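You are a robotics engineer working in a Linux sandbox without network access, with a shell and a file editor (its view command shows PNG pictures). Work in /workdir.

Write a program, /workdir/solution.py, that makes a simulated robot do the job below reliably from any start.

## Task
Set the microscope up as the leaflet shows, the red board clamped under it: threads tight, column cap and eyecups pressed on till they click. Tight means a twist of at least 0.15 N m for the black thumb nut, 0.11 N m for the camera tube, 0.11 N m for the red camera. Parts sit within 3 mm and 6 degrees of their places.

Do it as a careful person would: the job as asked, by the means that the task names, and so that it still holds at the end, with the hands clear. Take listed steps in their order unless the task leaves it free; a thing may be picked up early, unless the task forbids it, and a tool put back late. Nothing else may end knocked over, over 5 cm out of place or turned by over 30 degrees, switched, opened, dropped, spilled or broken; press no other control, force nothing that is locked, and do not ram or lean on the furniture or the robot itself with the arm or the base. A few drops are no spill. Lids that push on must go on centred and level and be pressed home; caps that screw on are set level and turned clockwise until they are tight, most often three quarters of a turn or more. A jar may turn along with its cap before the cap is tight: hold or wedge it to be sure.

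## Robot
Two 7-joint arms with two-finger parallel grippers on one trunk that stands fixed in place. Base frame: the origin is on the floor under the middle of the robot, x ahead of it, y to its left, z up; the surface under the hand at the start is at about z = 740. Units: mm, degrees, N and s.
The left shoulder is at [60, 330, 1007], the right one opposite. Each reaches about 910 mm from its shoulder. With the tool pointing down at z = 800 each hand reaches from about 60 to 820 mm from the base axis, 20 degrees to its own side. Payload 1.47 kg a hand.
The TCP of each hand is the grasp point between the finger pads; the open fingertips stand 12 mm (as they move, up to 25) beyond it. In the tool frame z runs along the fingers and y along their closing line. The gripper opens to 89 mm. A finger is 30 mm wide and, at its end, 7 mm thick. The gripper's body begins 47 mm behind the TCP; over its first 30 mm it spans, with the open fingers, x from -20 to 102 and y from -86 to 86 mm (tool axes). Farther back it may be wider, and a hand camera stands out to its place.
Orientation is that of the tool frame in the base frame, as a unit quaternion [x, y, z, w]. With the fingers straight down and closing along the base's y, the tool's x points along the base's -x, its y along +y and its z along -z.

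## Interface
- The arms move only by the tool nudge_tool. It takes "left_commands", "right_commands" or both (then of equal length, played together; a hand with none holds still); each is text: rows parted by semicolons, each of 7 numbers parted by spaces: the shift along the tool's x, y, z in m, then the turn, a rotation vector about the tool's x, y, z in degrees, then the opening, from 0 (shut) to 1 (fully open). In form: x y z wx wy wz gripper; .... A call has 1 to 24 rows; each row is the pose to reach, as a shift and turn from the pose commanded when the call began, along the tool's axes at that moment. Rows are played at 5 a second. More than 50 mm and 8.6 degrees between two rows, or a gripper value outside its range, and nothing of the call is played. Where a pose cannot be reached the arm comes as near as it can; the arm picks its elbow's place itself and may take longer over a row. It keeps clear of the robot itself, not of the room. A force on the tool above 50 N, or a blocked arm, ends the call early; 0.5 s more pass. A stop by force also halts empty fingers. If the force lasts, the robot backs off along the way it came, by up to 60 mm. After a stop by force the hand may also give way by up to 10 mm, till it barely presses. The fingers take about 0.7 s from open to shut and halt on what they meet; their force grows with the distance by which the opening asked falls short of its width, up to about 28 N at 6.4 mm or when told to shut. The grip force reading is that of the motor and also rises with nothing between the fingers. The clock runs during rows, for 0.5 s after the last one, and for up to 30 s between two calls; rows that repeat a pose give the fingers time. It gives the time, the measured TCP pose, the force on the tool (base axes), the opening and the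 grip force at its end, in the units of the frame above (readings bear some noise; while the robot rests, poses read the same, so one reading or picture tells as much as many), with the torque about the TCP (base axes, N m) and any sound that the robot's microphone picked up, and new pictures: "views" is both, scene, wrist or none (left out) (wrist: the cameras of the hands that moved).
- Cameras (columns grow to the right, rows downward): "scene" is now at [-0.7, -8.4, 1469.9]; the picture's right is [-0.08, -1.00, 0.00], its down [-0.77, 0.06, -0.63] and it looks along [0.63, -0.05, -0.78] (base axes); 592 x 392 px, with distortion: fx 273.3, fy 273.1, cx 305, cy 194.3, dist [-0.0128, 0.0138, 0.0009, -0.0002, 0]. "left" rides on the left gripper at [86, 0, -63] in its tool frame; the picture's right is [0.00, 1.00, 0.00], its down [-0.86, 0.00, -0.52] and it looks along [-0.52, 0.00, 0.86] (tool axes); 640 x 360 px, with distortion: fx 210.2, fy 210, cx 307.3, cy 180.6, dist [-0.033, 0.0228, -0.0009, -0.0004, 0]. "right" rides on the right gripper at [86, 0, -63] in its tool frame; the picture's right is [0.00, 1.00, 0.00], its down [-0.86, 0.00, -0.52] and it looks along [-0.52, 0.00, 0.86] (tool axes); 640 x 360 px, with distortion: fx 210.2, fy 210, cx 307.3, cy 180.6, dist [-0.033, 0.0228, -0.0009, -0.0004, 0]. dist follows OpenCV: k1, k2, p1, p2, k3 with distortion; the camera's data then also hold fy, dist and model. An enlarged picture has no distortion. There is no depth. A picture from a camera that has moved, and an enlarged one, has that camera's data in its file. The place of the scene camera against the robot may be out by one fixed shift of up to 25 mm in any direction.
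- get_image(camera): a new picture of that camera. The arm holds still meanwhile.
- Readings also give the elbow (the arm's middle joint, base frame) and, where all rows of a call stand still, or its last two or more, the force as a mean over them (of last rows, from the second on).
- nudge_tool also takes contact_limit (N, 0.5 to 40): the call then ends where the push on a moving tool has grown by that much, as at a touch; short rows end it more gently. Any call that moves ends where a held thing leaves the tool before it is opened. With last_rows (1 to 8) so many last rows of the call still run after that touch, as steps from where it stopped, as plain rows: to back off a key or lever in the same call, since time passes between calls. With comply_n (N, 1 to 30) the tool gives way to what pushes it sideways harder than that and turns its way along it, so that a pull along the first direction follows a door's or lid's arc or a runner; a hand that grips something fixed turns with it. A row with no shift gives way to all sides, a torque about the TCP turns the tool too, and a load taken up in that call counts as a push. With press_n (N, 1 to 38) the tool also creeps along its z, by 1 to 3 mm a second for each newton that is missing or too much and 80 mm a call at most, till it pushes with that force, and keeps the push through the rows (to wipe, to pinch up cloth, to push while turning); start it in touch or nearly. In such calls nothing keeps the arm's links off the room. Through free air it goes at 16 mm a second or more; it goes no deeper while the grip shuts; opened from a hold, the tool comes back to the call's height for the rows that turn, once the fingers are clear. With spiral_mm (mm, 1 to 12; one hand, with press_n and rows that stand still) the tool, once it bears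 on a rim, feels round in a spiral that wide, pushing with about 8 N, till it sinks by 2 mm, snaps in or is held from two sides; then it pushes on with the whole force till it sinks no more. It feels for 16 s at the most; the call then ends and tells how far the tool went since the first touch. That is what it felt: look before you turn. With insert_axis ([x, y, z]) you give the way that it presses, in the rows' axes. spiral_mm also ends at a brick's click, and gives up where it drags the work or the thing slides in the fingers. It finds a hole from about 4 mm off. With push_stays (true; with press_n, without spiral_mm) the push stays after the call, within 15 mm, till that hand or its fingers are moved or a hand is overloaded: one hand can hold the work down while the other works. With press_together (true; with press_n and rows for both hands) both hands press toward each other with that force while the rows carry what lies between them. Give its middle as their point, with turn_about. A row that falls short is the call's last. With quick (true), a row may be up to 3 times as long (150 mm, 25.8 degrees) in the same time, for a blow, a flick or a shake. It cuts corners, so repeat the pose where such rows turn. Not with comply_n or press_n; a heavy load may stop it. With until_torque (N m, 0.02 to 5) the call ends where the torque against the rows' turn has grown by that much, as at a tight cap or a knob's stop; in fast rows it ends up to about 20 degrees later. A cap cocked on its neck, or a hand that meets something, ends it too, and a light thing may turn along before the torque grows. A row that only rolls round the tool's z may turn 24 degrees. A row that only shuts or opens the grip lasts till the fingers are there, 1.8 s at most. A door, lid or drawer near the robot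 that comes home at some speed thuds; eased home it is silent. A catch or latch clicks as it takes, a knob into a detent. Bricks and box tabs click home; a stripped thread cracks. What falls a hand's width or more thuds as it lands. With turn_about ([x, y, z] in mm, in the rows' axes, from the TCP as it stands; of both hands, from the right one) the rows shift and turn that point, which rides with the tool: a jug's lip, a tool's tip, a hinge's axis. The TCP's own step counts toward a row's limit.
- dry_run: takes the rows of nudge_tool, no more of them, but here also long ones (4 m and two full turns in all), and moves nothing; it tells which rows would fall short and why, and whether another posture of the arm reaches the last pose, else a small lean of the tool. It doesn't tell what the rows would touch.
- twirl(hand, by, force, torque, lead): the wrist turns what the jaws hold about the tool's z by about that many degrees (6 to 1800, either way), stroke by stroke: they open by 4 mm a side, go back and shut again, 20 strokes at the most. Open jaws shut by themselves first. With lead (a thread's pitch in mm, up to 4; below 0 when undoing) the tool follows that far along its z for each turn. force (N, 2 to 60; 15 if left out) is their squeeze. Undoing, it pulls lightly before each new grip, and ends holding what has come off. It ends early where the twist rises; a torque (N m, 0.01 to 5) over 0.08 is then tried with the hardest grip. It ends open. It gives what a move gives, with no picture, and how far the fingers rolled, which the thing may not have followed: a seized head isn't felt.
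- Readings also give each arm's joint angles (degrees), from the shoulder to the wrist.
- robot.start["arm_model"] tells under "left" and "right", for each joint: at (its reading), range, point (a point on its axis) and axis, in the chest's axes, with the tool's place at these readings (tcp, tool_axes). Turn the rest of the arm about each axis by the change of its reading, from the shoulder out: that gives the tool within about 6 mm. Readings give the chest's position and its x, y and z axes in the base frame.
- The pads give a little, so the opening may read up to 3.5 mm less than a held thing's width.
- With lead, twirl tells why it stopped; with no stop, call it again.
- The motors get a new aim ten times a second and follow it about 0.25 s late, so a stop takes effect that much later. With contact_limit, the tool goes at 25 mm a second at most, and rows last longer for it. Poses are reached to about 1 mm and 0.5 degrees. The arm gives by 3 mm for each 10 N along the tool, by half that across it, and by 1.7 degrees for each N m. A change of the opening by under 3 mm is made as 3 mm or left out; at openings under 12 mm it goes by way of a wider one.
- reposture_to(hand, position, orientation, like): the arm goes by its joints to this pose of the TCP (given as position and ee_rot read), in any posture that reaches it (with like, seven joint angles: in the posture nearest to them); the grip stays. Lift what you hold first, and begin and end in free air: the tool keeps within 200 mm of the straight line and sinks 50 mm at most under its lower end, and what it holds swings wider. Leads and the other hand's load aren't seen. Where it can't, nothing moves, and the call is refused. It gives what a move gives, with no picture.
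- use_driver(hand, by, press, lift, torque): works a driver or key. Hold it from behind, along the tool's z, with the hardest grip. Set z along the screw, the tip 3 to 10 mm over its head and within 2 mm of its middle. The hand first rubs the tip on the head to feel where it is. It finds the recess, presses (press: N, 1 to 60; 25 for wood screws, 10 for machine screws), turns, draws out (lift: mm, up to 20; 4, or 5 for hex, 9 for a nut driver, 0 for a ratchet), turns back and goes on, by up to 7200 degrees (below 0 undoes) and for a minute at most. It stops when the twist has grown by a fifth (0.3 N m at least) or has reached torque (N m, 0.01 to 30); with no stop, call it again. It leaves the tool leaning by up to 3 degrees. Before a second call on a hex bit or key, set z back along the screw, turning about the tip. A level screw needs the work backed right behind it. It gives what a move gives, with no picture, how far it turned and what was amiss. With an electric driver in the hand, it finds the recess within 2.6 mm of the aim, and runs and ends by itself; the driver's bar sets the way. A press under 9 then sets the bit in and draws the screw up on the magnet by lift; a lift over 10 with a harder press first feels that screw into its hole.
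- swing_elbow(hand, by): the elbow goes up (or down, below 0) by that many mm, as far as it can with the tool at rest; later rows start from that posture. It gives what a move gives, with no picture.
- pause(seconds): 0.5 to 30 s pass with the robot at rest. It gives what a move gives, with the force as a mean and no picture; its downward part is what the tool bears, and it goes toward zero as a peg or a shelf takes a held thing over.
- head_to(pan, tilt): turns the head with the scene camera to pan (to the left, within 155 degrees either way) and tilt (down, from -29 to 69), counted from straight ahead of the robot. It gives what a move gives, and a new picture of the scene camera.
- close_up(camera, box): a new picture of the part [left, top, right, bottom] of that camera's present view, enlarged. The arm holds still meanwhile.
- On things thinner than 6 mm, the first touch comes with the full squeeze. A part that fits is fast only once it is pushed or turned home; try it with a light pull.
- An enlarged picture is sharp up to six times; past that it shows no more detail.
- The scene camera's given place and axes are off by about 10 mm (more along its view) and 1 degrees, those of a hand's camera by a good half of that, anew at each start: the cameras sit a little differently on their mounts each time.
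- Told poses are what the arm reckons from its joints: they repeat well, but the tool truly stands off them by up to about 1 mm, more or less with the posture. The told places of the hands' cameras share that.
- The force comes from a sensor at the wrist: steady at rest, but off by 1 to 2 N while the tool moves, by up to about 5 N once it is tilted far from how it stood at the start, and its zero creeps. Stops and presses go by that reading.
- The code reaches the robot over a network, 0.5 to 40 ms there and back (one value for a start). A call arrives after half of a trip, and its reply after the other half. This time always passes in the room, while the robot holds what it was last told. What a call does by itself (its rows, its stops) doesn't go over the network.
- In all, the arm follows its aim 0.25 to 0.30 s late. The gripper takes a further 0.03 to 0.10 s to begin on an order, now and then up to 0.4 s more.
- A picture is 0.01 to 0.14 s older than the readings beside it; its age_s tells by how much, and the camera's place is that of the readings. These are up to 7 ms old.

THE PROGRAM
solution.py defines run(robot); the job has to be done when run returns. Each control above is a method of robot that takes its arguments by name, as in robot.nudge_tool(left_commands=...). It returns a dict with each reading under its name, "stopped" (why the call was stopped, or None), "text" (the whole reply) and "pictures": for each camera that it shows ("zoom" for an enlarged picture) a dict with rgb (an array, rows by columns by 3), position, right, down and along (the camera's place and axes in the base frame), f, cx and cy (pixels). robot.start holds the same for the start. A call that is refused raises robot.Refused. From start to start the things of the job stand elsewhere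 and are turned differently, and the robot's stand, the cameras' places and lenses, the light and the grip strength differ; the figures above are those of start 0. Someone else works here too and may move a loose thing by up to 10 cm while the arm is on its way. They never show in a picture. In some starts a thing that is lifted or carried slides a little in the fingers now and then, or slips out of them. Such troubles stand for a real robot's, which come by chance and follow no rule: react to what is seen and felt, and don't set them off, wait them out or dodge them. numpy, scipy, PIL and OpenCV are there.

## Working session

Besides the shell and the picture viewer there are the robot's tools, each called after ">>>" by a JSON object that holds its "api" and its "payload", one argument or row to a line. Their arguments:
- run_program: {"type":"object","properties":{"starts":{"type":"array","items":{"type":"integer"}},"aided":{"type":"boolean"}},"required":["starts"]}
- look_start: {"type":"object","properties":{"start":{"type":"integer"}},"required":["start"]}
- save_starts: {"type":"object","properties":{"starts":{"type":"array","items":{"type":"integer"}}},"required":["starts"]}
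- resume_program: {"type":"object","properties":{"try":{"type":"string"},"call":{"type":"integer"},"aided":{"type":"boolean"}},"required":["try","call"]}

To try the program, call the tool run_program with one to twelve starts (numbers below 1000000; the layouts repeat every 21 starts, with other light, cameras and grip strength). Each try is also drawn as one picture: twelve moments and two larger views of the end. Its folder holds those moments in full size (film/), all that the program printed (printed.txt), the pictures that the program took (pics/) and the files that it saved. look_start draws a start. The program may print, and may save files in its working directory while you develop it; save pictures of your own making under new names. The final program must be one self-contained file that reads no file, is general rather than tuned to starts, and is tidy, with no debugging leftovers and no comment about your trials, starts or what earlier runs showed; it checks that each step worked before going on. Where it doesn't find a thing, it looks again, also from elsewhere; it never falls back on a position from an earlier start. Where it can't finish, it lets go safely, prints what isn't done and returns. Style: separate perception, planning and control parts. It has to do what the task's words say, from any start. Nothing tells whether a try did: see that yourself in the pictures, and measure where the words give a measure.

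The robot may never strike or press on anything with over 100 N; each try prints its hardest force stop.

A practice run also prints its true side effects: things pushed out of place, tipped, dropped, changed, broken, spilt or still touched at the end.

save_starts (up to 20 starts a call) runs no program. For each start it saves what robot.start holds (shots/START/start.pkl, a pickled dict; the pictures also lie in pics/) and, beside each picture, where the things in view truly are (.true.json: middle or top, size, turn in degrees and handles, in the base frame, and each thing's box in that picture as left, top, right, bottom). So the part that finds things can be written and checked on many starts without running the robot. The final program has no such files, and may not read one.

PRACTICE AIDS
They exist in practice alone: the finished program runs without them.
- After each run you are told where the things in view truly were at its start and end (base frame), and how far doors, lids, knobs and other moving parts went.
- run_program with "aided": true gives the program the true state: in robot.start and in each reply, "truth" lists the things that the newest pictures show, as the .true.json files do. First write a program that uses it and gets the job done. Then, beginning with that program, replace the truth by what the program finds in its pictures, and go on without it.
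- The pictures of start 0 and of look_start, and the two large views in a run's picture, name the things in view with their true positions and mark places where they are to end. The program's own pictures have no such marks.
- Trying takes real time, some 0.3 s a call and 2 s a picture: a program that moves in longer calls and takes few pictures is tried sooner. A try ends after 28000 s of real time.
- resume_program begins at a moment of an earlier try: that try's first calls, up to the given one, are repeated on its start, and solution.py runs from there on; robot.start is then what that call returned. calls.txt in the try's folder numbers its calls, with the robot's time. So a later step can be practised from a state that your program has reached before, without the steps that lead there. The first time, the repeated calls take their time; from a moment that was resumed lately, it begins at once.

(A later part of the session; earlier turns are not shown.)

```bash
cd /workdir; ls; ls runs | tail -20; wc -l src/*; cat dev/dx.sh; cat dev/x_drop.py
```

```text
dev
pics
runs
shots
solution.py
src
start0
024_start2
024_start4
024_start5
024_start8
025_start0
025_start1
025_start10
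025_start11
025_start12
025_start14
025_start3
025_start6
025_start7
025_start9
026_start11
026_start17
026_start18
026_start2
026_start4
026_start5
   293 src/10_geometry.py
   220 src/20_parts.py
   232 src/30_views.py
   400 src/40_search.py
   163 src/45_scene.py
   826 src/50_plan.py
   291 src/60_control.py
   356 src/70_job.py
  2781 total
#!/bin/bash
for d in /workdir/runs/$1_start*; do echo "#### $d"; grep -E "== |TRUE|SEEN|RECOVERED|FAILED|TROUBLE" $d/log.txt | grep -v purpose | sed -E "s/ call [0-9]+ real [0-9]+//; s/== drop/\n/; s/ TRUE [a-z]+ /T:/; s/ SEEN /S:/; s/[][()']//g; s/ !! TROUBLE /!/" | cut -c1-70 | tr '\n' '~' | sed 's/~~/\n/g; s/~/|/g; s/  */ /g' | grep -E "^\|? ?($2)" | cut -c1-${W:-900}; echo; done

def _true(robot, kind, at):
    word = dict(zoom='body').get(kind, kind)
    T = robot.get_image(camera='scene').get('truth', []); T = T['things'] if isinstance(T, dict) else T
    say(' TRUE', kind, '; '.join('%g,%g,%g t%g' % (*t['centre'], t.get('tilt', 0)) for t in T if t['name'].split()[-1] == word))
def _tilt(t): return angle_between(t.frame[:3, 2], Z)
def _run(robot):
    job = Job(robot); job.first_survey(); sc, P = job.scene, job.planner
    rng = np.random.default_rng(int(abs(robot.start['left_position'][0] * 10 + robot.start['right_position'][1] * 1000)))
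    kinds = ['nut', 'cap', 'board', 'nut', 'cap', 'nut', 'cap', 'eyecup', 'nut', 'cap', 'nut', 'cap', 'lamp', 'nut', 'cap']
    for kind in kinds:
        if _tm.time() - _Dev.t0 > 1900: break
        step = [s for s in STEPS if s.kind == kind][0]; say('== drop', kind, 'call', _Dev.n, 'real %.0f' % (_tm.time() - _Dev.t0)); state = dict(dropped=False)
        def act(step):
            if not state['dropped']:
                state['dropped'] = True; thing = P.things_for(step)[0]
                job.leg = leg = job.approach(lambda step: P.route(thing, [lying_station(thing)], sc.others(thing))[1], step); hand = job.hands[leg.limb.name]
                job.grip(hand, leg); job.lift(hand, leg.pick)
                spots = np.array([(x, y, 760) for x in (540, 600, 660) for y in range(-450, 451, 30) if y * hand.limb.side > 100], float)
                spot = spots[np.min([o.distance(spots) for o in sc.others(thing) if o.shape.bounds[1][2] > 10], axis=0).argmax()]
                lean = 55 if thing.shape.radius < 30 else 45
                hand.travel(shift(*spot[:2], 880 + thing.shape.radius) @ turn(Z, 60 * hand.limb.side) @ turn(unit(np.r_[rng.normal(size=2) * (1, .3) - (0, 1), 0]), lean) @ DOWN if 0 else
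                            shift(*spot[:2], 845 + thing.shape.radius) @ turn(Y, -lean) @ turn(Z, hand.limb.side * rng.uniform(20, 200)) @ DOWN, sc.things)
                hand.set_opening(WIDEST); job.lose(hand, leg); raise Slip('dropped on purpose')
            for _ in range(6):
                job.inspect(step); _true(robot, kind, None)
                things = P.things_for(step)
                if len(things) < sum(s.kind == kind for s in STEPS): raise NoLeg('lost')
                thing = max(things, key=_tilt); say(' SEEN', [(_v(t.centre, 0), round(_tilt(t))) for t in things])
                if _tilt(thing) < 55 and (kind != 'board' or state.get('moved')): return say(' RECOVERED', kind)
                state['moved'] = True
                job.move(lambda s: P.first_leg(thing, s, sc.others(thing)), step); sc.sighted.discard(thing)
            raise Trouble('too many legs')
        try: job.persist(act, step, 4)
        except Trouble: say(' FAILED', kind)
        P.start_afresh()
_Dev.limit = 2700
```

```bash
cd /workdir; cat src/50_plan.py
```

```text
# =====================================================================================
# Planning: the leaflet's steps, and where each thing can be held
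# =====================================================================================

@dataclass(eq=False)
class Step:
    """A thing of this kind goes to a seat on an earlier one, guided over the last mm of its way down.

    It is let go the drop above its seat, or pressed by fingertips that far apart, or turned on a thread till tight.
    With a mate it is left snug till that one is tight, as the two share a load.
    """
    name: str
    kind: str
    parent: str
    seat: np.ndarray
    guided: float
    drop: float = 0.0
    press: float = 0.0
    lead: float = 0.0
    twist: float = 0.0
    mate: str = None


def pair(kind, parent, seats, guided, **more):
    return [Step(f'{side} {kind}', kind, parent.format(side), seat, guided, **more)
            for side, seat in zip(('left', 'right'), seats)]


STEPS = [
    Step('holder', 'holder', 'base', shift(z=DECK), 5),
    Step('board', 'board', 'holder', shift(z=14), 2, drop=3.2),
    *pair('clamp', 'holder', [shift(0, STUD_Y * side, 15.8) for side in SIDES], 15.5, drop=4),
    Step('left nut', 'nut', 'holder', shift(0, STUD_Y, 23.8), 11, lead=1, twist=0.15, mate='right nut'),
    Step('right nut', 'nut', 'holder', shift(0, -STUD_Y, 23.8), 11, lead=1, twist=0.15),
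    Step('sleeve', 'sleeve', 'base', shift(COLUMN_X, 0, 30), COLUMN_TOP - 30),
    Step('arm', 'arm', 'base', shift(COLUMN_X, 0, 140), COLUMN_TOP - 140),
    Step('cap', 'cap', 'base', shift(COLUMN_X, 0, COLUMN_TOP - 11), 11, press=14),
    Step('zoom', 'zoom', 'arm', shift(-COLUMN_X, 0, -18), 49),
    Step('head', 'head', 'zoom', shift(-2.6, 0, 88.5), 19),
    *pair('eyepiece', 'head', [mouth @ shift(z=-20) for mouth in MOUTHS], 20),
    *pair('eyecup', '{} eyepiece', [shift(z=42)] * 2, 6, press=25),
    Step('tube', 'tube', 'head', PORT, 7, lead=1.8, twist=0.11),
    Step('camera', 'camera', 'tube', shift(z=35), 7, lead=1.8, twist=0.11),
    *pair('lamp', 'base', [shift(0, SOCKET_Y * side, DECK) @ turn(Z, -90 * side) for side in SIDES], 16)]


def family(name):
    """The name of a step's thing, and those of all that it bears."""
    return [name, *(member for step in STEPS if step.parent == name for member in family(step.name))]


@dataclass
class Pinch:
    """Two opposite sides: the point between them, the line across, and how far past it the fingertips may go.

    They grope on beyond that if nothing stops them. Only a firm pinch is good for bringing a thing to its seat.
    """
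    middle: tuple
    headings: tuple
    width: float
    depths: tuple
    cost: float = 0.0
    steepest: float = 180.0
    firm: bool = True
    slants: tuple = (0,)
    grope: float = 0.0


def makeshift(middle, headings, width, depths):
    """A pinch that is good enough only to move a thing to a better place."""
    return Pinch(middle, headings, width, depths, 5, 60, False, grope=1.8)


def righting(middle, headings, width, depths, slants=(0,)):
    """A pinch from any side, by which a thing that has fallen over is turned up again."""
    return Pinch(middle, headings, width, depths, 4, 180, False, slants, 1.8)


def by_ends(length, depths):
    return Pinch((0, 0, length / 2), (90,), length, depths, 5, 30, False, (90, -90), 1.8)


ALL_ROUND = tuple(range(0, 180, 30))
PINCHES = {
    'holder': [Pinch((0, 0, 9), (0,), 52, (6.5, 3.5)),
               *(makeshift((0, STUD_Y * side, 28), ALL_ROUND, 6, (8, 4, 1)) for side in SIDES),
               righting((19, 0, 7), (0,), 14, (10, 6), (90, -90))],
    'board': [Pinch((0, 0, 1), (0,), 34, (3.2,), steepest=0), Pinch((0, 0, 1), (0,), 34, (-0.3,), 4, 0, grope=2.8),
              makeshift((0, 0, 1), (90,), 62, (2.7, -0.3)),
              *(makeshift((0, y, 1), (0,), 34, (3.2, -0.3)) for y in (0, 24, -24))],
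    'clamp': [Pinch((0, 0, 6), (90,), 34, (4.5,), steepest=10), Pinch((0, 0, 6), (0,), 16, (4.5,), steepest=10),
              makeshift((0, 0, 6), (90,), 34, (4.5, 3)), makeshift((0, 0, 6), (0,), 16, (4.5, 3)),
              righting((4, 0, 6), (90,), 34, (3.5,))],
    'nut': [Pinch((0, 0, 8.5), (0,), 24, (6, 4.8, 3.5)), makeshift((0, 0, 8.5), (0,), 24, (1.5,)), by_ends(13, (8, 5)),
            righting((0, 0, 6), (0,), 24, (4.5, 3))],
    'sleeve': [Pinch((0, 0, 98), (0,), 38, (18, 12, 7)), Pinch((0, 0, 65), (0,), 38, (14, 8), 1),
               makeshift((0, 0, 100), (45,), 53, (14, 8))],
    'arm': [Pinch((-6, 0, 45), (90,), 52, (14, 9)), Pinch((0, 0, 46), (0,), 52, (12, 7)),
            makeshift((0, 0, 48), (45, 135), 73, (12,)), righting((0, 0, 14), (90,), 52, (14, 9)),
            *(righting((-41, 35 * side, 16.4), (0,), 34, (6, 3), (0, 45, 90, 135)) for side in SIDES)],
    'cap': [Pinch((0, 0, 8.5), (0,), 34, (6.5, 5, 3.5)), makeshift((0, 0, 8.5), (45,), 48, (6, 3.5)),
            makeshift((0, 0, 8.5), (0,), 34, (0.5,)), by_ends(16, (10,)),
            *(righting((0, 0, z), (0,), 34, (6, 3.5)) for z in (4, 11))],
    'zoom': [Pinch((0, 0, 98), (0, 90), 46, (10, 7, 4)), Pinch((0, 0, 72), ALL_ROUND, 56.4, (14, 8), 0.5, 42),
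             Pinch((0, 0, 51.5), ALL_ROUND, 65.5, (14, 8), 5, 105, False),
             makeshift((0, 0, 99), (45, 135), 65, (10, 6)), righting((0, 0, 26), ALL_ROUND, 54, (10,))],
    'head': [Pinch((12, 0, 42), (90,), 54, (16, 11, 7)), makeshift((17.4, 0, 65), ALL_ROUND, 20, (2,)),
             makeshift((9, 0, 50), (30, 150), 72, (8,)), righting((2.6, 0, 5), (0, 90), 34, (9, 5)),
             *(righting((-40.6, 31 * side, 71), (across,), 30, (11, 7), (slant,))
               for side in SIDES for across, slant in ((0, 30), (50, 20), (90, 0), (130, -20)))],
    'eyepiece': [Pinch((0, 0, 34), (0,), 30, (11, 8, 5)), by_ends(48, (9, 5)), righting((0, 0, 24), (0,), 30, (8, 5))],
    'eyecup': [Pinch((0, 0, 11), (0,), 35, (8, 6, 4)), makeshift((0, 0, 11), (0,), 35, (2,)), by_ends(14, (10, 6)),
               righting((0, 0, 4), (0,), 34, (6, 4))],
    'tube': [Pinch((0, 0, 21), (0,), 29, (14, 10, 6)), Pinch((0, 0, 28), (0,), 29, (8, 5), 2, firm=False),
             by_ends(41.5, (9, 5)), Pinch((0, 0, 19), (90,), 47, (9, 5), 9, 150, False, (40, -40)),
             righting((0, 0, 9), (0,), 29, (8, 5))],
    'camera': [Pinch((0, 0, 28), (0,), 46, (15, 10)), makeshift((0, 0, 30), (45,), 62, (12,))],
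    'lamp': [Pinch((0, 0, 30), (0, 90), 24, (11, 8, 5)), makeshift((0, 0, 30), (45, 135), 33.5, (10, 6)),
             makeshift((0, 0, 62), ALL_ROUND, 6.6, (12,)), makeshift((25, 0, 80), (90,), 18, (12, 8))]}
SLOPES = (8, 15, 22, 28, 35, 42, 50, 60, 75, 90, 105, 120, 133, 145, 158)
LEANS = (0, *(side * lean for lean in SLOPES for side in SIDES), 180)


@dataclass(eq=False)
class Grasp:
    """The tool's frame in the frame of the thing that it holds."""
    tool: np.ndarray
    width: float
    cost: float
    firm: bool
    grope: float


@lru_cache(maxsize=None)
def grasps_of(kind):
    grasps = []
    for pinch in PINCHES[kind.name]:
        flips = (0, 180)[:1 + (kind.symmetry % 2 or any(pinch.middle[:2]))]
        for across, flip, slant in product(pinch.headings, flips, pinch.slants):
            closing = pose(pinch.middle) @ turn(Z, across - 90) @ turn(X, slant) @ turn(Z, flip)
            for lean, aside, depth in product(LEANS, (0, -8, 8), pinch.depths):
                if abs(lean) <= pinch.steepest:
                    tool = closing @ turn(Y, 180 + lean) @ shift(-aside, 0, depth - fingertip(pinch.width))
                    cost = min(abs(lean) / 25, 3) + 0.12 * (pinch.depths[0] - depth) + abs(aside) * (0.04 if lean else 0.2)
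                    grasps.append(Grasp(tool, pinch.width, pinch.cost + cost, pinch.firm, pinch.grope))
    return grasps


# =====================================================================================
# Planning: the reach of the arms and the room that they need
# =====================================================================================

DOWN = turn(Y, 180)


def beads(start, end, radius):
    """Balls (rows of centre and radius) along a line."""
    count = int(np.linalg.norm(np.subtract(end, start)) / min(radius, 18)) + 2
    return np.c_[np.linspace(start, end, count), np.full(count, radius)]


@lru_cache(maxsize=200)
def hand_balls(width, spacing=5):
    """Balls that cover the gripper, its camera and the wrist, in the tool's frame."""
    rims = Shape(finger_solids(width), spacing).edges
    rows = [rims[rims[:, 9] == 0][:, [0, 1, 2, 9]],
            beads((91, -3, -68), (91, 3, -68), 19), beads((88, 0, -80), (33, 0, -118), 12),
            beads((-42, -10, -96), (-42, 10, -96), 20), beads((0, 0, -140), (0, 0, -180), 40),
            beads((0, 0, -200), (0, 0, -245), 44)]
    rows += [beads((x, radius - 54, z), (x, 54 - radius, z), radius)
             for x, z, radius in ((12, -57, 11), (-12, -57, 11), (0, -56, 10), (0, -80, 26), (0, -112, 35))]
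    knuckle = [np.interp(width, (0, 22, 44, 67, WIDEST), values) for values in ((45, 56, 65, 74, 81), (-42, -48, -55, -63, -71))]
    tip, half = fingertip(width), width / 2
    for side in SIDES:
        rows += [beads((x, side * (half + 9), tip - 45), (x, side * 20, -76), 7) for x in (-9, 9)]
        bends = [(0, side * y, z) for y, z in ((half + 10, tip - 36), (half + 26, tip - 61), knuckle, (45, -91))]
        rows += [beads(start, end, 9) for start, end in zip(bends, bends[1:])]
    return np.vstack(rows)


@lru_cache(maxsize=None)
def outer_balls(width):
    """Those of the hand's balls that a flat surface can touch first."""
    balls = hand_balls(width)
    return balls[np.unique((balls[:, :3] @ Probe.SIGHTS.T + balls[:, 3:]).argmax(axis=0))]


def shape_balls(shape, frame):
    """Balls that cover a shape at a frame."""
    points = probe_of(shape, 200).points[:3].T
    return np.c_[carry(frame, points), np.full(len(points), shape.radius / 25)]


def spread_balls(frames, balls):
    """The balls, given in a frame, at each of the frames."""
    centres = balls[:, :3] @ frames[:, :3, :3].swapaxes(1, 2) + frames[:, None, :3, 3]
    return np.concatenate([centres, np.broadcast_to(balls[:, 3:], (*centres.shape[:2], 1))], axis=2)


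def clearance(balls, bodies, enough):
    """For each set of balls, its least distance from the bodies, up to what is enough."""
    rows = np.ascontiguousarray(balls.reshape(-1, 4).T)
    centres, radii, least = rows[:3], rows[3], np.full(rows.shape[1], float(enough))
    span = (centres - radii).min(axis=1), (centres + radii).max(axis=1)
    for body in bodies:
        centre, (low, high) = body.centre, body.shape.bounds
        if np.linalg.norm(centre - centre.clip(*span)) < body.shape.radius + enough:
            local = body.frame[:3, :3].T @ (centres - body.frame[:3, 3:])
            near = np.flatnonzero(np.maximum(low[:, None] - local, local - high[:, None]).max(axis=0) < radii + enough)
            if len(near):
                least[near] = np.minimum(least[near], body.shape.distance(local[:, near].T) - radii[near])
    return least.reshape(balls.shape[:2]).min(axis=1)


def headroom(balls):
    return (balls[..., 2] - balls[..., 3]).min(axis=-1) - TABLE


def resemble(frames, model):
    """Which of the frames are within about 20 degrees and a finger's length of the model."""
    near = np.linalg.norm((frames - model)[..., :3, 3], axis=-1) < 60
    return near & (np.sum((frames * model)[..., :3, :3], axis=(-2, -1)) > 2.87)


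def excess(values, easy, limit):
    """A cost that grows from 0 at the easy value to 1 at the limit, and is infinite beyond."""
    share = np.maximum((np.asarray(values) - easy) / (limit - easy), 0)
    return np.where(share > 1, np.inf, share ** 2)


class Joints:
    """An arm's joints as the robot tells them. They follow the tool by the least motion, and shun their ends."""

    HOME = np.array([-134.0, 67, 139, 131, -39, 105, -104])

    def __init__(self, model, chest):
        self.zero, (self.low, self.high) = np.array(model['at']), np.transpose(model['range'])
        self.points, self.axes = np.add(model['point'], chest), unit(model['axis'])
        self.tool = pose(np.add(model['tcp'], chest), np.transpose(model['tool_axes']))

    def links(self, angles):
        """The tool's frame, and a point and the direction of each axis."""
        swings = Rotation.from_rotvec(self.axes * (angles - self.zero)[:, None], degrees=True).as_matrix()
        frame, points, axes = pose(), [], []
        for point, axis, swing in zip(self.points, self.axes, swings):
            points.append(carry(frame, point))
            axes.append(frame[:3, :3] @ axis)
            frame = frame @ pose(point - swing @ point, swing)
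        return frame @ self.tool, np.array(points), np.array(axes)

    def follow(self, frames):
        """The angles and the points of the joints as the tool goes from home through the frames."""
        angles = self.HOME
        for frame in np.repeat(frames, 2, axis=0):
            tool, points, axes = self.links(angles)
            miss = np.r_[(frame - tool)[:3, 3] / 300, Rotation.from_matrix(frame[:3, :3] @ tool[:3, :3].T).as_rotvec()]
            effect = np.c_[np.cross(axes, tool[:3, 3] - points) / 300, axes].T
            ease = 0.1 * (angles.clip(self.low + 30, self.high - 30) - angles)
            wanted = np.linalg.solve(effect @ effect.T + 1e-4 * np.eye(6), np.degrees(miss) - effect @ ease)
            angles = angles + ease + effect.T @ wanted
            yield angles, points


class Limb:
    """What one arm can reach with its elbow up and out. A state is a tool's position, lean and unwound yaw."""

    UPPER, FORE, FORE_BEND, TOOL, OFFSET, SWIVEL = 297.7, 351.2, np.radians(12.7), 246.8, 76.0, np.radians(30)
    WIDE_MARGIN, NARROW_MARGIN = 20, 4
    UNSEEN_ROOM = [Body(Shape([block('grey', 900, 600, 0, 900)], 100), shift(y=950 * side)) for side in SIDES]

    def __init__(self, name, joints):
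        self.name, self.joints, self.shoulder = name, joints, joints.points[0]
        self.side, self.shunned, self.margin = np.sign(self.shoulder[1]), [], self.WIDE_MARGIN
        self.home = shift(300, 480 * self.side, 1060) @ turn(Z, 60 * self.side) @ DOWN

    def posture(self, frames):
        """The tool's root, the wrist, and the direction from there up the forearm."""
        along = frames[..., :3, 2]
        wrist = root = frames[..., :3, 3] - self.TOOL * along
        for _ in range(3):
            span = np.linalg.norm(self.shoulder - wrist, axis=-1, keepdims=True)
            back = (self.shoulder - wrist) / span
            level = unit(np.cross(back, Z))
            out = np.cos(self.SWIVEL) * np.cross(level, back) + np.sin(self.SWIVEL) * self.side * level
            cosine = (self.FORE ** 2 + span ** 2 - self.UPPER ** 2) / (2 * self.FORE * span)
            rise = np.arccos(cosine.clip(-1, 1)) + self.FORE_BEND
            forearm = np.cos(rise) * back + np.sin(rise) * out
            wrist = root + self.OFFSET * unit(forearm - along * np.sum(forearm * along, axis=-1, keepdims=True))
        return root, wrist, forearm
< truncated lines 292-576 >
...   balls = outer_balls(self.holds[index][1].width)
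                heights = rows[index, :, :3] @ balls[:, :3].T + rows[index, :, 3:] - balls[:, 3]
                clear[index] &= heights.min(axis=1) > TABLE + 1.2
            self.fits[key] = np.nonzero(clear)
        return self.fits[key]

    def screen(self, station):
        """The hopeful cost of each hold at each of the station's frames, by reach and by height over the table."""
        hopes = np.full((len(self.holds), len(station.frames)), np.inf)
        holds, spins = self.fitting(station)
        for limb in {limb for limb, _ in self.holds}:
            own = np.array([self.holds[hold][0] is limb for hold in holds], bool)
            frames = np.array(station.frames)[spins[own]]
            ways = np.concatenate(station.sweeps(frames, frames @ self.tools[holds[own]], 2))
            costs = limb.strain(ways).max(axis=0) + np.where(np.ptp(limb.roll(ways)[1], axis=0) > 180, np.inf, 0)
            hopes[holds[own], spins[own]] = costs + [self.holds[hold][1].cost / 2 + station.cost + 0.01 for hold in holds[own]]
        return hopes

    def visit(self, station, limb, grasp, frame):
        """The visit with the opening that suits best, and what its closeness to other things costs."""
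        tool = frame @ grasp.tool
        empty, laden = station.sweeps(frame, tool, 13)
        best, bodies = (np.inf, None), [*self.bodies, *station.crowd]
        for rank, slack in enumerate(station.gaps):
            span = 2 * np.linalg.norm(self.kind.shape.hull[:, :2], axis=1).max() if station.stroke else grasp.width
            opening = round(min(span + 2 * slack, WIDEST), 1)
            least = np.inf if suits(self.kind, grasp, opening) else 0
            for frames, width in ((laden[:1], grasp.width), (empty, opening), (laden, grasp.width)):
                if least > 0.7:
                    balls = limb.balls(frames, hand_balls(width))
                    least = min(least, clearance(balls, bodies, 12).min(), 12 * (headroom(balls).min() > 1))
            cost = rank + 4 * excess(-least, -12, -0.7) ** 2
            if cost < best[0]:
                best = (cost, Visit(station, frame, tool, opening))
            if cost < 1:
                break
        return best

    def confirm(self, place, hold):
        """Replaces the hopeful cost of a hold at a station by the true one; gives the visit if that is no worse."""
        station, hopes, hope = self.stations[place], self.hopes[place][hold], self.costs[place, hold]
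        while np.isfinite(hopes.min()) and (place, hold, hopes.argmin()) not in self.visits:
            spin = hopes.argmin()
            cost, self.visits[place, hold, spin] = self.visit(station, *self.holds[hold], station.frames[spin])
            hopes[spin] += cost
        self.costs[place, hold] = hopes.min()
        return self.visits.get((place, hold, hopes.argmin())) if hopes.min() <= hope < np.inf else None

    def cheapest(self, fewest):
        """The cost of the route that seems cheapest, and its legs as rows of place, hold and next place."""
        best, routes, found = np.r_[0, np.full(len(self.stations) - 1, np.inf)], [[]] * len(self.stations), (np.inf, [])
        for count in range(1, 5):
            places = np.flatnonzero(best < found[0])
            if not len(places):
                break
            offers = best[places, None] + self.costs[places]
            arrivals = offers.min(axis=0) + self.costs
            holds, best = arrivals.argmin(axis=1), arrivals.min(axis=1)
            origins = places[offers[:, holds].argmin(axis=0)]
            routes = [routes[origin] + [(origin, hold, end)] for end, (origin, hold) in enumerate(zip(origins, holds))]
            if count >= fewest and best[1] < found[0]:
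                found = (best[1], routes[1])
            best[:2] = np.inf
        return found

    def shun(self, place, limb, tool):
        """Makes those of an arm's holds dearer that bring its tool to the station much as in this frame."""
        rows = [row for row, hold in enumerate(self.holds) if hold[0] is limb]
        for spin, frame in enumerate(self.stations[place].frames):
            self.hopes[place][rows, spin] += 3 * resemble(self.tools[rows], inverse(frame) @ tool)
        self.costs[place] = self.hopes[place].min(axis=1)

    def route(self, fewest, passable):
        """The cost and the first leg of the cheapest route whose legs are all passable."""
        verdicts = {}
        while list(verdicts.values()).count(False) < 25 and (found := self.cheapest(fewest))[1]:
            cost, links = found
            calls = sorted((place, hold) for origin, hold, end in links for place in (origin, end))
            if not all(self.confirm(place, hold) for place, hold in calls):
                continue
            legs = [Leg(self.thing, *self.holds[hold], self.confirm(origin, hold), self.confirm(end, hold))
                    for origin, hold, end in links]
            for leg, (origin, hold, end) in sorted(zip(legs, links), key=lambda item: -item[0].lean):
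                if (leg.pick, leg.put) not in verdicts:
                    verdicts[leg.pick, leg.put] = passable(leg)
                if not verdicts[leg.pick, leg.put]:
                    self.hopes[origin][hold] = np.inf
                    self.shun(origin, leg.limb, leg.pick.tool)
                    self.shun(end, leg.limb, leg.put.tool)
                    break
            else:
                return cost, legs[0]
        return np.inf, None


# =====================================================================================
# Planning: what to do next
# =====================================================================================

SURVEY_LANES = {'left': (510, 300, 90), 'right': (-560, -340, -120)}
SURVEY_PATTERNS = ((0, 0, 0), (-40, 70, -22), (30, -40, 14))


class Planner:
    EASY = 10

    def __init__(self, limbs, scene):
        self.limbs, self.scene = limbs, scene

    def dare(self):
        for limb in self.limbs:
            limb.margin = limb.NARROW_MARGIN

    def start_afresh(self):
        for limb in self.limbs:
            limb.shunned, limb.margin = [], limb.WIDE_MARGIN

    def survey_frames(self, limb, pattern):
        """The tool's frames for pictures of its half of the table, moved outward where the microscope stands."""
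        ahead, aside, yaw = SURVEY_PATTERNS[pattern % len(SURVEY_PATTERNS)] * np.array([1, limb.side, limb.side])
        lanes = SURVEY_LANES[limb.name]
        for x, y, pitch in [(516, y, 0) for y in lanes] + [(685, y, 11) for y in lanes[::-1]]:
            attitude = turn(Z, yaw) @ turn(Y, -pitch) @ DOWN
            frames = np.array([shift(x + ahead, y + aside + limb.side * out, 1050) @ attitude
                               for out in (*range(0, 201, 25), -50, -100)])
            room = clearance(limb.balls(frames, hand_balls(WIDEST, 12)), self.scene.things, 40)
            yield from frames[np.isfinite(limb.strain(frames)) & (room > 30)][:1]

    def open_steps(self):
        return [step for step in STEPS if step.name not in self.scene.placed]

    def things_for(self, step):
        """The things that may serve for a step, the one on its own side first."""
        things = self.scene.loose(KINDS[step.kind])
        return sorted(things, key=lambda thing: thing.centre[1], reverse=not step.name.startswith('right'))

    def goal_of(self, step):
        seats, crowd = {name: thing.frame for name, thing in self.scene.placed.items()}, []
        for earlier in self.open_steps():
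            seats[earlier.name] = seats[earlier.parent] @ earlier.seat
            if earlier is step:
                return seat_station(step, seats[step.name], tuple(crowd))
            crowd.append(Body(KINDS[earlier.kind].shape, seats[earlier.name]))

    def is_guided(self, thing, step, threaded=False):
        """Whether the thing stands on the guide, or on the thread, of a step that is due."""
        if step is not self.open_steps()[0] or threaded and not step.twist:
            return False
        off = inverse(self.scene.placed[step.parent].frame @ step.seat) @ thing.frame
        return np.hypot(*off[:2, 3]) < 4 and -6 < off[2, 3] < step.guided and angle_between(off[:3, 2], Z) < 10

    def passable(self, leg, bodies):
        """Whether there are ways to the thing, on with it and home again, and whether the arm copes with them."""
        limb, pick, put, shape = leg.limb, leg.pick, leg.put, leg.thing.shape
        laden = np.vstack([hand_balls(leg.grasp.width, 12), shape_balls(shape, inverse(leg.grasp.tool))])
        stroke = put.frame @ turn(Z, -put.station.stroke) @ leg.grasp.tool
        parts = ((limb.home, pick.hover, hand_balls(WIDEST, 12), [Body(shape, pick.frame)], [pick.tool]),
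                 (pick.lifted, put.lifted, laden, [], [put.tool, stroke, put.tool]),
                 (put.hover, limb.home, hand_balls(put.opening, 12), [Body(shape, put.frame)], []))
        states = []
        for start, end, balls, more, then in parts:
            way = find_way(limb, start, end, balls, [*bodies, *more], balls is laden)
            if way is None:
                return False
            states += [*way, *map(limb.state, then)]
        return limb.copes(limb.along(states, 40, 7), bodies)

    def route(self, thing, stations, bodies, fewest=1):
        """The cost and the first leg of the best route of a thing from where it lies to the first station."""
        source, goal = lying_station(thing), stations[0]
        if self.is_guided(thing, goal.step, True):
            source = replace(goal, frames=[level_with(frame, thing.frame) for frame in goal.frames], standoff=100)
            stations = [source]
        elif np.linalg.norm(thing.frame[:3, 3] - goal.frames[0][:3, 3]) < 15:
            source = replace(source, way_out=goal.way_out, standoff=100)
        holds = [(limb, grasp) for limb in self.limbs for grasp in grasps_of(thing.kind)]
        return RouteSearch(thing, [source, *stations], holds, bodies).route(fewest, lambda leg: self.passable(leg, bodies))

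    def first_leg(self, thing, step, bodies):
        """How to move the thing next: to its seat or, if that is hard or not yet due, to a better place."""
        goal, due = self.goal_of(step), step is self.open_steps()[0]
        routes = [self.route(thing, [goal], bodies) if due else (np.inf, None)]
        if routes[0][0] > self.EASY:
            spares = spare_stations(thing, [*self.scene.things, *goal.crowd], self.scene.outline)
            routes.append(self.route(thing, [goal, *(replace(spare, crowd=goal.crowd) for spare in spares)], bodies, 2))
        return min(routes, key=lambda route: route[0])[1]

    def next_leg(self, step):
        """The next leg toward a step: of a thing of its kind or, where that is hemmed in, of a neighbour."""
        things = self.things_for(step)
        for thing in things:
            if leg := self.first_leg(thing, step, self.scene.others(thing)):
                return leg
        for thing in things:
            later = [(other, later) for later in self.open_steps()[1:] for other in self.things_for(later)[:1]]
            for other, its_step in sorted(later, key=lambda item: item[0].distance([thing.centre])[0])[:3]:
                if self.first_leg(thing, step, self.scene.others(thing, other)):
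                    return self.first_leg(other, its_step, self.scene.others(other))

    def is_urgent(self, step):
        """Whether the thing for a later step should be moved now, as the microscope will be in the way by then."""
        steps, goal = self.open_steps(), self.goal_of(step)
        gone = [thing for earlier in steps[:steps.index(step)] for thing in self.things_for(earlier)[:1]]
        for thing in self.things_for(step)[:1]:
            bodies = self.scene.others(thing, *gone)
            cost = self.route(thing, [goal], [*bodies, *goal.crowd])[0]
            return cost > self.EASY and (np.isinf(cost) or cost > self.route(thing, [goal], bodies)[0] + 1)
        return False

    def early_leg(self, step):
        for thing in self.things_for(step)[:1]:
            return self.first_leg(thing, step, self.scene.others(thing))

    def viewpoint(self, thing, limbs, shunned=None):
        """An arm, and a free frame of its tool from which the thing is in open view, and not as from the shunned eye."""
        frames = np.array([pose(thing.centre) @ turn(Z, yaw) @ turn(Y, 180 - lean) @ shift(z=-thing.shape.radius - 85)
                           for yaw in range(0, 360, 20) for lean in range(-30, 61, 15)])
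        eyes, others, offers = (frames @ HAND_CAMERA)[:, :3, 3], self.scene.others(thing), []
        points = carry(thing.frame, probe_of(thing.shape, 50).points[:3].T)
        for limb in limbs:
            room = clearance(limb.balls(frames, hand_balls(WIDEST, 12)), self.scene.things, 30)
            costs = limb.strain(frames) + 2 * excess(-room, -30, -10)
            if shunned is not None:
                costs += 6 * unit(eyes - thing.centre) @ unit(shunned - thing.centre)
            for index in np.argsort(costs)[:min(12, np.isfinite(costs).sum())]:
                hidden = np.any([other.hides(points, eyes[index]) for other in others], axis=0).mean()
                offers.append((costs[index] + 8 * hidden, limb, frames[index]))
        for _, limb, frame in sorted(offers, key=lambda offer: offer[0]):
            way = find_way(limb, limb.home, frame, hand_balls(WIDEST, 12), self.scene.things)
            if way and limb.copes(limb.along(way, 40, 7), self.scene.things):
                return limb, frame
        return None, None

    def rechecked(self, leg, visit):
        """The visit anew for the leg's grasp and the visit's frame, if it is still in reach and free."""
        station = replace(visit.station, frames=[visit.frame])
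        search = RouteSearch(leg.thing, [station], [(leg.limb, leg.grasp)], self.scene.others(leg.thing))
        return search.confirm(0, 0) or search.confirm(0, 0)

    def pressing_frame(self, limb, thing, opening, near):
        """The tool's frame that sets the lowest edges of its fingertips on the middle of the thing's top."""
        top = thing.frame @ shift(z=thing.shape.hull[:, 2].max() + 3.9)
        poses = list(product(range(0, 360, 15), range(-40, 41, 10)))
        frames = np.array([top @ turn(Z, spin) @ turn(Y, 180 + lean) @ shift(12 * np.sign(lean), 0, 3.9 - fingertip(opening))
                           for spin, lean in poses])
        ways = np.array([pose(thing.frame[:3, 2] * height) @ frames for height in (-4, 12, 30)])
        costs = limb.strain(ways).max(axis=0) + np.abs(poses)[:, 1] / 8 + np.abs(limb.roll(frames)[1] - limb.roll(near)[1]) / 200
        for way in ways:
            room = clearance(limb.balls(way, hand_balls(opening)), self.scene.others(thing), 12)
            costs += 2 * excess(-room, -12, -0.7) ** 2
        return frames[costs.argmin()] if np.isfinite(costs.min()) else None
```

```bash
cd /workdir; sed -n 290,578p src/50_plan.py
```

```text
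            wrist = root + self.OFFSET * unit(forearm - along * np.sum(forearm * along, axis=-1, keepdims=True))
        return root, wrist, forearm

    def roll(self, frames):
        """The tool's yaw, and how far it has rolled from the place near the end of the last joint's range."""
        yaw = np.degrees(np.arctan2(-frames[..., 1, 0] - frames[..., 0, 1], frames[..., 1, 1] - frames[..., 0, 0]))
        reach = frames[..., :3, 3] - self.TOOL * frames[..., :3, 2] - self.shoulder
        radial = np.degrees(np.arctan2(reach[..., 1], reach[..., 0]))
        roll = (self.side * (yaw - radial) + 45) % 360 - 45
        return radial + self.side * roll, roll

    def strain(self, frames):
        """A cost for each frame of the tool; infinite where the arm can't take it."""
        _, wrist, forearm = self.posture(frames)
        span, roll = np.linalg.norm(wrist - self.shoulder, axis=-1), self.roll(frames)[1]
        lean = np.degrees(np.arccos(-frames[..., 2, 2].clip(-1, 1)))
        straight = -np.sum(forearm * frames[..., :3, 2], axis=-1)
        return (3 * excess(span, 590, 640) + excess(-span, -330, -250) + 3 * excess(-roll, -20, 30)
                + 2 * excess(roll, 250, 300) + 2 * excess(straight, 0.8, 1.01) + 2 * excess(-straight, 0.5, 0.9)
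                + 5 * excess(lean, 0, 90) + 20 * excess(lean, 42, 72) + excess(-self.side * wrist[..., 1], 0, 200)
                + sum(4 * resemble(frames, frame) for frame in self.shunned))

    def copes(self, frames, bodies):
        """Whether the arm gets from home through the frames with its forearm clear, and with its joints by its margin
        off their ends and off a straight wrist."""
        angles, points = (np.array(track) for track in zip(*self.joints.follow(frames)))
        spare = np.minimum(angles - self.joints.low, self.joints.high - angles).min()
        forearm = np.insert(np.linspace(points[:, 4], points[:, 3], 7, axis=1), 3, 55, axis=2)
        clear = clearance(forearm, [*bodies, *self.UNSEEN_ROOM], 1).min() > 0
        return clear and min(2.5 * spare, angles[:, 5].min()) > self.margin

    def balls(self, frames, held):
        """The balls of the hand, the wrist and the forearm at each frame, with more margin far from the TCP."""
        root, wrist, forearm = self.posture(frames)
        held = np.c_[held[:, :3], held[:, 3] + np.interp(np.linalg.norm(held[:, :3], axis=1), (55, 115), (0, 4))]
        limb = [((root + wrist) / 2, 55)] + [(wrist + up * forearm, 68 + up / 14) for up in range(0, 281, 70)]
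        limb = np.stack([np.c_[centres, np.full(len(frames), radius)] for centres, radius in limb], axis=1)
        return np.concatenate([spread_balls(frames, held), limb], axis=1)

    def state(self, frame):
        along = frame[:3, 2]
        return np.r_[frame[:3, 3], unit(np.cross(-Z, along))[:2] * angle_between(-Z, along), self.roll(frame)[0]]

    @staticmethod
    def frames(states):
        lean = Rotation.from_rotvec(states[:, 3:] * (1, 1, 0), degrees=True)
        frames = np.tile(pose(), (len(states), 1, 1))
        frames[:, :3, :3] = (lean * Rotation.from_rotvec(states[:, 3:] * Z, degrees=True)).as_matrix()
        frames[:, :3, 3] = states[:, :3]
        return frames @ DOWN

    def between(self, first, second, stride, swing):
        """Frames from one state to another, at most the stride (mm) and the swing (degrees) apart."""
        change = second - first
        count = int(max(np.linalg.norm(change[:3]) / stride, (np.linalg.norm(change[3:5]) + abs(change[5])) / swing))
        return self.frames(np.linspace(first, second, count + 2))

    def along(self, states, stride, swing):
        return np.concatenate([self.between(*ends, stride, swing)[1:] for ends in zip(states, states[1:])])


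def cheapest_path(costs, revise):
    """The cheapest nodes from node 0 to node 1, where revise tells what a link with a hopeful cost really costs."""
    while True:
        best, before = np.r_[0, np.full(len(costs) - 1, np.inf)], np.zeros(len(costs), int)
        changed = np.array([0])
        while len(changed):
            offers = best[changed, None] + costs[changed]
            better = np.flatnonzero(offers.min(axis=0) < np.minimum(best, best[1]))
            before[better], best[better] = changed[offers.argmin(axis=0)[better]], offers.min(axis=0)[better]
            changed = better
        if np.isinf(best[1]):
            return None
        path = [1]
        while path[0]:
            path.insert(0, before[path[0]])
        for link in reversed(list(zip(path, path[1:]))):
            cost = revise(*sorted(link))
            if cost > costs[link] + 1e-6:
                costs[link] = costs[link[::-1]] = cost
                break
        else:
            return path


def find_way(limb, start, end, held, bodies, laden=False):
    """States from start to end that keep clear of the bodies: with a load low over the table, without one high."""
    ends = [limb.state(start), limb.state(end)]
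    states = list(ends)
    for state, pull, rise in product(ends, (0, 0.3, 0.6, 1), (0, 50, 110, 190)):
        front = np.array([450, 200 * limb.side, max(state[2], 930)])
        states.append(np.r_[state[:3] + pull * (front - state[:3]) + rise * Z, state[3:]])
        if pull == 1 or rise == 110:
            states.append(states[-1] * (1, 1, 1, 0, 0, 1))
    plain, chance = len(states), np.random.default_rng(0)
    states = np.r_[states, np.repeat(states, 5, axis=0) + chance.normal(size=(5 * plain, 6)) * (70, 90, 40, 12, 12, 30)]
    change = states[:, None] - states
    lengths = np.linalg.norm(change[..., :3], axis=2) + np.linalg.norm(change[..., 3:], axis=2) + 40
    at_ends = limb.balls(np.array([start, end]), held)
    room, lowest = clearance(at_ends, bodies, 20), min(25, headroom(at_ends).min() - 2)
    if room[1] < -3:
        return None

    def crowding(frames):
        balls = limb.balls(frames, held)
        away = np.linalg.norm(frames[:, None, :3, 3] - [start[:3, 3], end[:3, 3]], axis=2)
        least = np.minimum(10, (room - 2 + 0.08 * away).min(axis=1))
        return excess(-clearance(balls, bodies, 40), -40, -least), excess(-headroom(balls), -40 if laden else -135, -lowest)

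    @lru_cache(maxsize=None)
    def revise(first, second):
        frames = limb.between(states[first], states[second], 20, 10)
        strain, roll = limb.strain(frames)[1:-1], limb.roll(frames)[1]
        if np.isinf(strain).any() or np.abs(np.diff(roll)).max() > 90:
            return np.inf
        near, low = crowding(frames)
        sideways = np.linalg.norm(change[first, second] * (1, 1, 0, 1, 1, 1)) + 1
        return lengths[first, second] * (1 + 8 * near.mean()) + 8 * sideways * low.mean() + 2 * strain.sum()

    for count in (plain, len(states)):
        frames = limb.frames(states[:count])
        free = np.isfinite(limb.strain(frames) + sum(crowding(frames))) | (np.arange(count) < 2)
        costs = np.where(free & free[:, None], lengths[:count, :count], np.inf)
        if path := cheapest_path(costs * (1 if count == plain else 3), revise):
            return list(states[path])


# =====================================================================================
# Planning: which hand takes a thing how, and where it is put down on the way
# =====================================================================================

STROKE = 90


@dataclass(eq=False)
class Station:
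    """A place of a thing: its like frames, its way out, and how far and how wide open the empty hand comes.

    Let go there, the thing comes to rest by the fall. A seat has its step, and a crowd of bodies that have yet to be
    set up before its turn comes.
    """
    frames: list
    way_out: np.ndarray
    standoff: float = 140.0
    gaps: tuple = (7.0, 3.5)
    cost: float = 0.0
    fall: np.ndarray = field(default_factory=pose)
    step: Step = None
    crowd: tuple = ()

    @property
    def stroke(self):
        return STROKE if self.step and self.step.twist else 0

    def sweeps(self, frames, tools, count):
        """The tool's frames along the empty hand's way, and along the way that it goes with the thing."""
        shares = np.linspace(0, 1, count) ** 2
        strokes = [frames @ turn(Z, -self.stroke * share) @ inverse(frames) @ tools
                   for share in np.linspace(1, 0, count, endpoint=False) if self.stroke]
        return (np.array([tools @ shift(z=-self.standoff * share) for share in shares] + strokes),
                np.array([pose(self.way_out * share) @ tools for share in shares[::max(1, count // 6)]]
                         + [pose(self.way_out) @ tools]))


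@dataclass(eq=False)
class Visit:
    """A hand's call at a station."""
    station: Station
    frame: np.ndarray
    tool: np.ndarray
    opening: float

    @property
    def rest(self):
        return self.station.fall @ self.frame

    @property
    def hover(self):
        return self.tool @ shift(z=-self.station.standoff)

    @property
    def lifted(self):
        return moved(self.tool, self.station.way_out)


@dataclass
class Leg:
    thing: Thing
    limb: Limb
    grasp: Grasp
    pick: Visit
    put: Visit

    @property
    def lean(self):
        return max(angle_between(visit.tool[:3, 2], -Z) for visit in (self.pick, self.put))

    @property
    def in_place(self):
        """Whether the thing is on its thread already, and so is only turned on."""
        return self.pick.station.step is not None


def lying_station(thing):
    return Station([thing.frame @ spin for spin in thing.kind.turns], 40 * Z)


def seat_station(step, seat, crowd):
    spins = Kind('thread', None, Kind.ROUND).turns if step.twist else KINDS[step.kind].turns
    return Station([seat @ shift(z=step.drop) @ spin for spin in spins], seat[:3, 2] * (step.guided + 25),
                   standoff=60, gaps=(3.5,), fall=shift(z=-step.drop), step=step, crowd=crowd)


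def spare_attitudes(thing):
    """Pairs of how the thing may be set down and how it then rests.

    Besides upright, what has fallen over may go as it lies, or halfway up; if it is squat, also on an edge.
    """
    def nearest(rest):
        return rest[:3, :3] @ max(kind.alike(thing.frame[2, :3]), key=lambda up: up @ rest[2, :3])

    def on_edge(rest, angle):
        tipped = turn(unit(np.cross(nearest(rest), Z)), angle) @ rest
        return moved(tipped, (4.5 - carry(tipped, kind.shape.hull)[:, 2].min()) * Z)

    kind, tilt = thing.kind, angle_between(thing.frame[:3, 2], Z)
    upright, *others = kind.rests
    if tilt < 60:
        return [(upright, upright)]
    lying, *others = sorted(others, key=lambda rest: -nearest(rest)[2])
    halfway = sorted(others, key=lambda rest: -min(nearest(rest)[2], rest[2, 2]))[:2]
    halfway = [rest for rest in halfway if rest[2, 2] > lying[2, 2]]
    attitudes = [(rest, rest) for rest in (upright, lying, *halfway)]
    if kind.shape.bounds[1][2] < 17:
        attitudes[2:] = [(on_edge(rest, 15), rest) for rest in halfway]
        attitudes += [(on_edge(upright, 35), upright)] if tilt < 120 else []
    return attitudes


def spare_stations(thing, bodies, outline):
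    """Free places on the table at which the thing can be put down to be taken anew."""
    kind, stations = thing.kind, []
    spots = np.array([shift(x, y, TABLE) for x, y in product(range(440, 761, 25), range(-500, 501, 25))])
    for attitude, rest in spare_attitudes(thing):
        upright = attitude[2, 2] > 0.99
        for yaw in range(0, 360 // kind.symmetry if abs(attitude[2, 2]) > 0.99 else 360, 30):
            places = spots @ turn(Z, yaw)
            balls = spread_balls(places @ rest, shape_balls(kind.shape, pose())[::3])
            room = np.minimum(clearance(balls, bodies, 70), inside(outline, balls).min(axis=1) + 5)
            worth = 3 * excess(-room, -70, -14) + np.abs(spots[:, 1, 3]) / 600 + np.abs(spots[:, 0, 3] - 500) / 400
            for _ in range(8 if upright else 3):
                best = worth.argmin()
                if np.isfinite(worth[best]):
                    frame = places[best] @ attitude
                    stations.append(replace(lying_station(Thing(kind, frame)), fall=places[best] @ rest @ inverse(frame),
                                            cost=2.5 + worth[best] / 2 + (attitude is not rest)))
                worth[np.linalg.norm((spots - spots[best])[:, :3, 3], axis=1) < 110] = np.inf
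    return stations


@lru_cache(maxsize=None)
def suits(kind, grasp, opening):
    """Whether the open hand gets to the grasp, and shuts, without meeting the thing elsewhere."""
    way = np.array([grasp.tool @ shift(z=-back) for back in range(0, 61, 6)])
    thing = [Body(kind.shape, pose())]
    return (clearance(spread_balls(way, hand_balls(opening)), thing, 5).min() > 2
            and clearance(spread_balls(way[:1], hand_balls(grasp.width)), thing, 5).min() > -1.2)


class RouteSearch:
    """Finds the legs by which the hands bring a thing from the first station to the second, by way of others."""

    def __init__(self, thing, stations, holds, bodies):
        self.thing, self.kind, self.stations, self.holds, self.bodies = thing, thing.kind, stations, holds, bodies
        self.tools, self.fits = np.array([grasp.tool for _, grasp in holds]), {}
        self.hopes, self.visits = [self.screen(station) for station in stations], {}
        self.costs = np.array([hopes.min(axis=1) for hopes in self.hopes])

    def fitting(self, station):
        """The holds, and the numbers of the station's frames, with which the hand is over the table and clear of it."""
        uppers = np.array(station.frames)[:, 2]
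        key = (uppers.round(3) + 0.0).tobytes(), bool(station.step)
        if key not in self.fits:
            rows = uppers @ self.tools
            clear = (rows[..., 2] < -0.3) & np.array([[grasp.firm or not station.step] for _, grasp in self.holds])
            for index in np.flatnonzero(clear.any(axis=1)):
                balls = outer_balls(self.holds[index][1].width)
                heights = rows[index, :, :3] @ balls[:, :3].T + rows[index, :, 3:] - balls[:, 3]
                clear[index] &= heights.min(axis=1) > TABLE + 1.2
```

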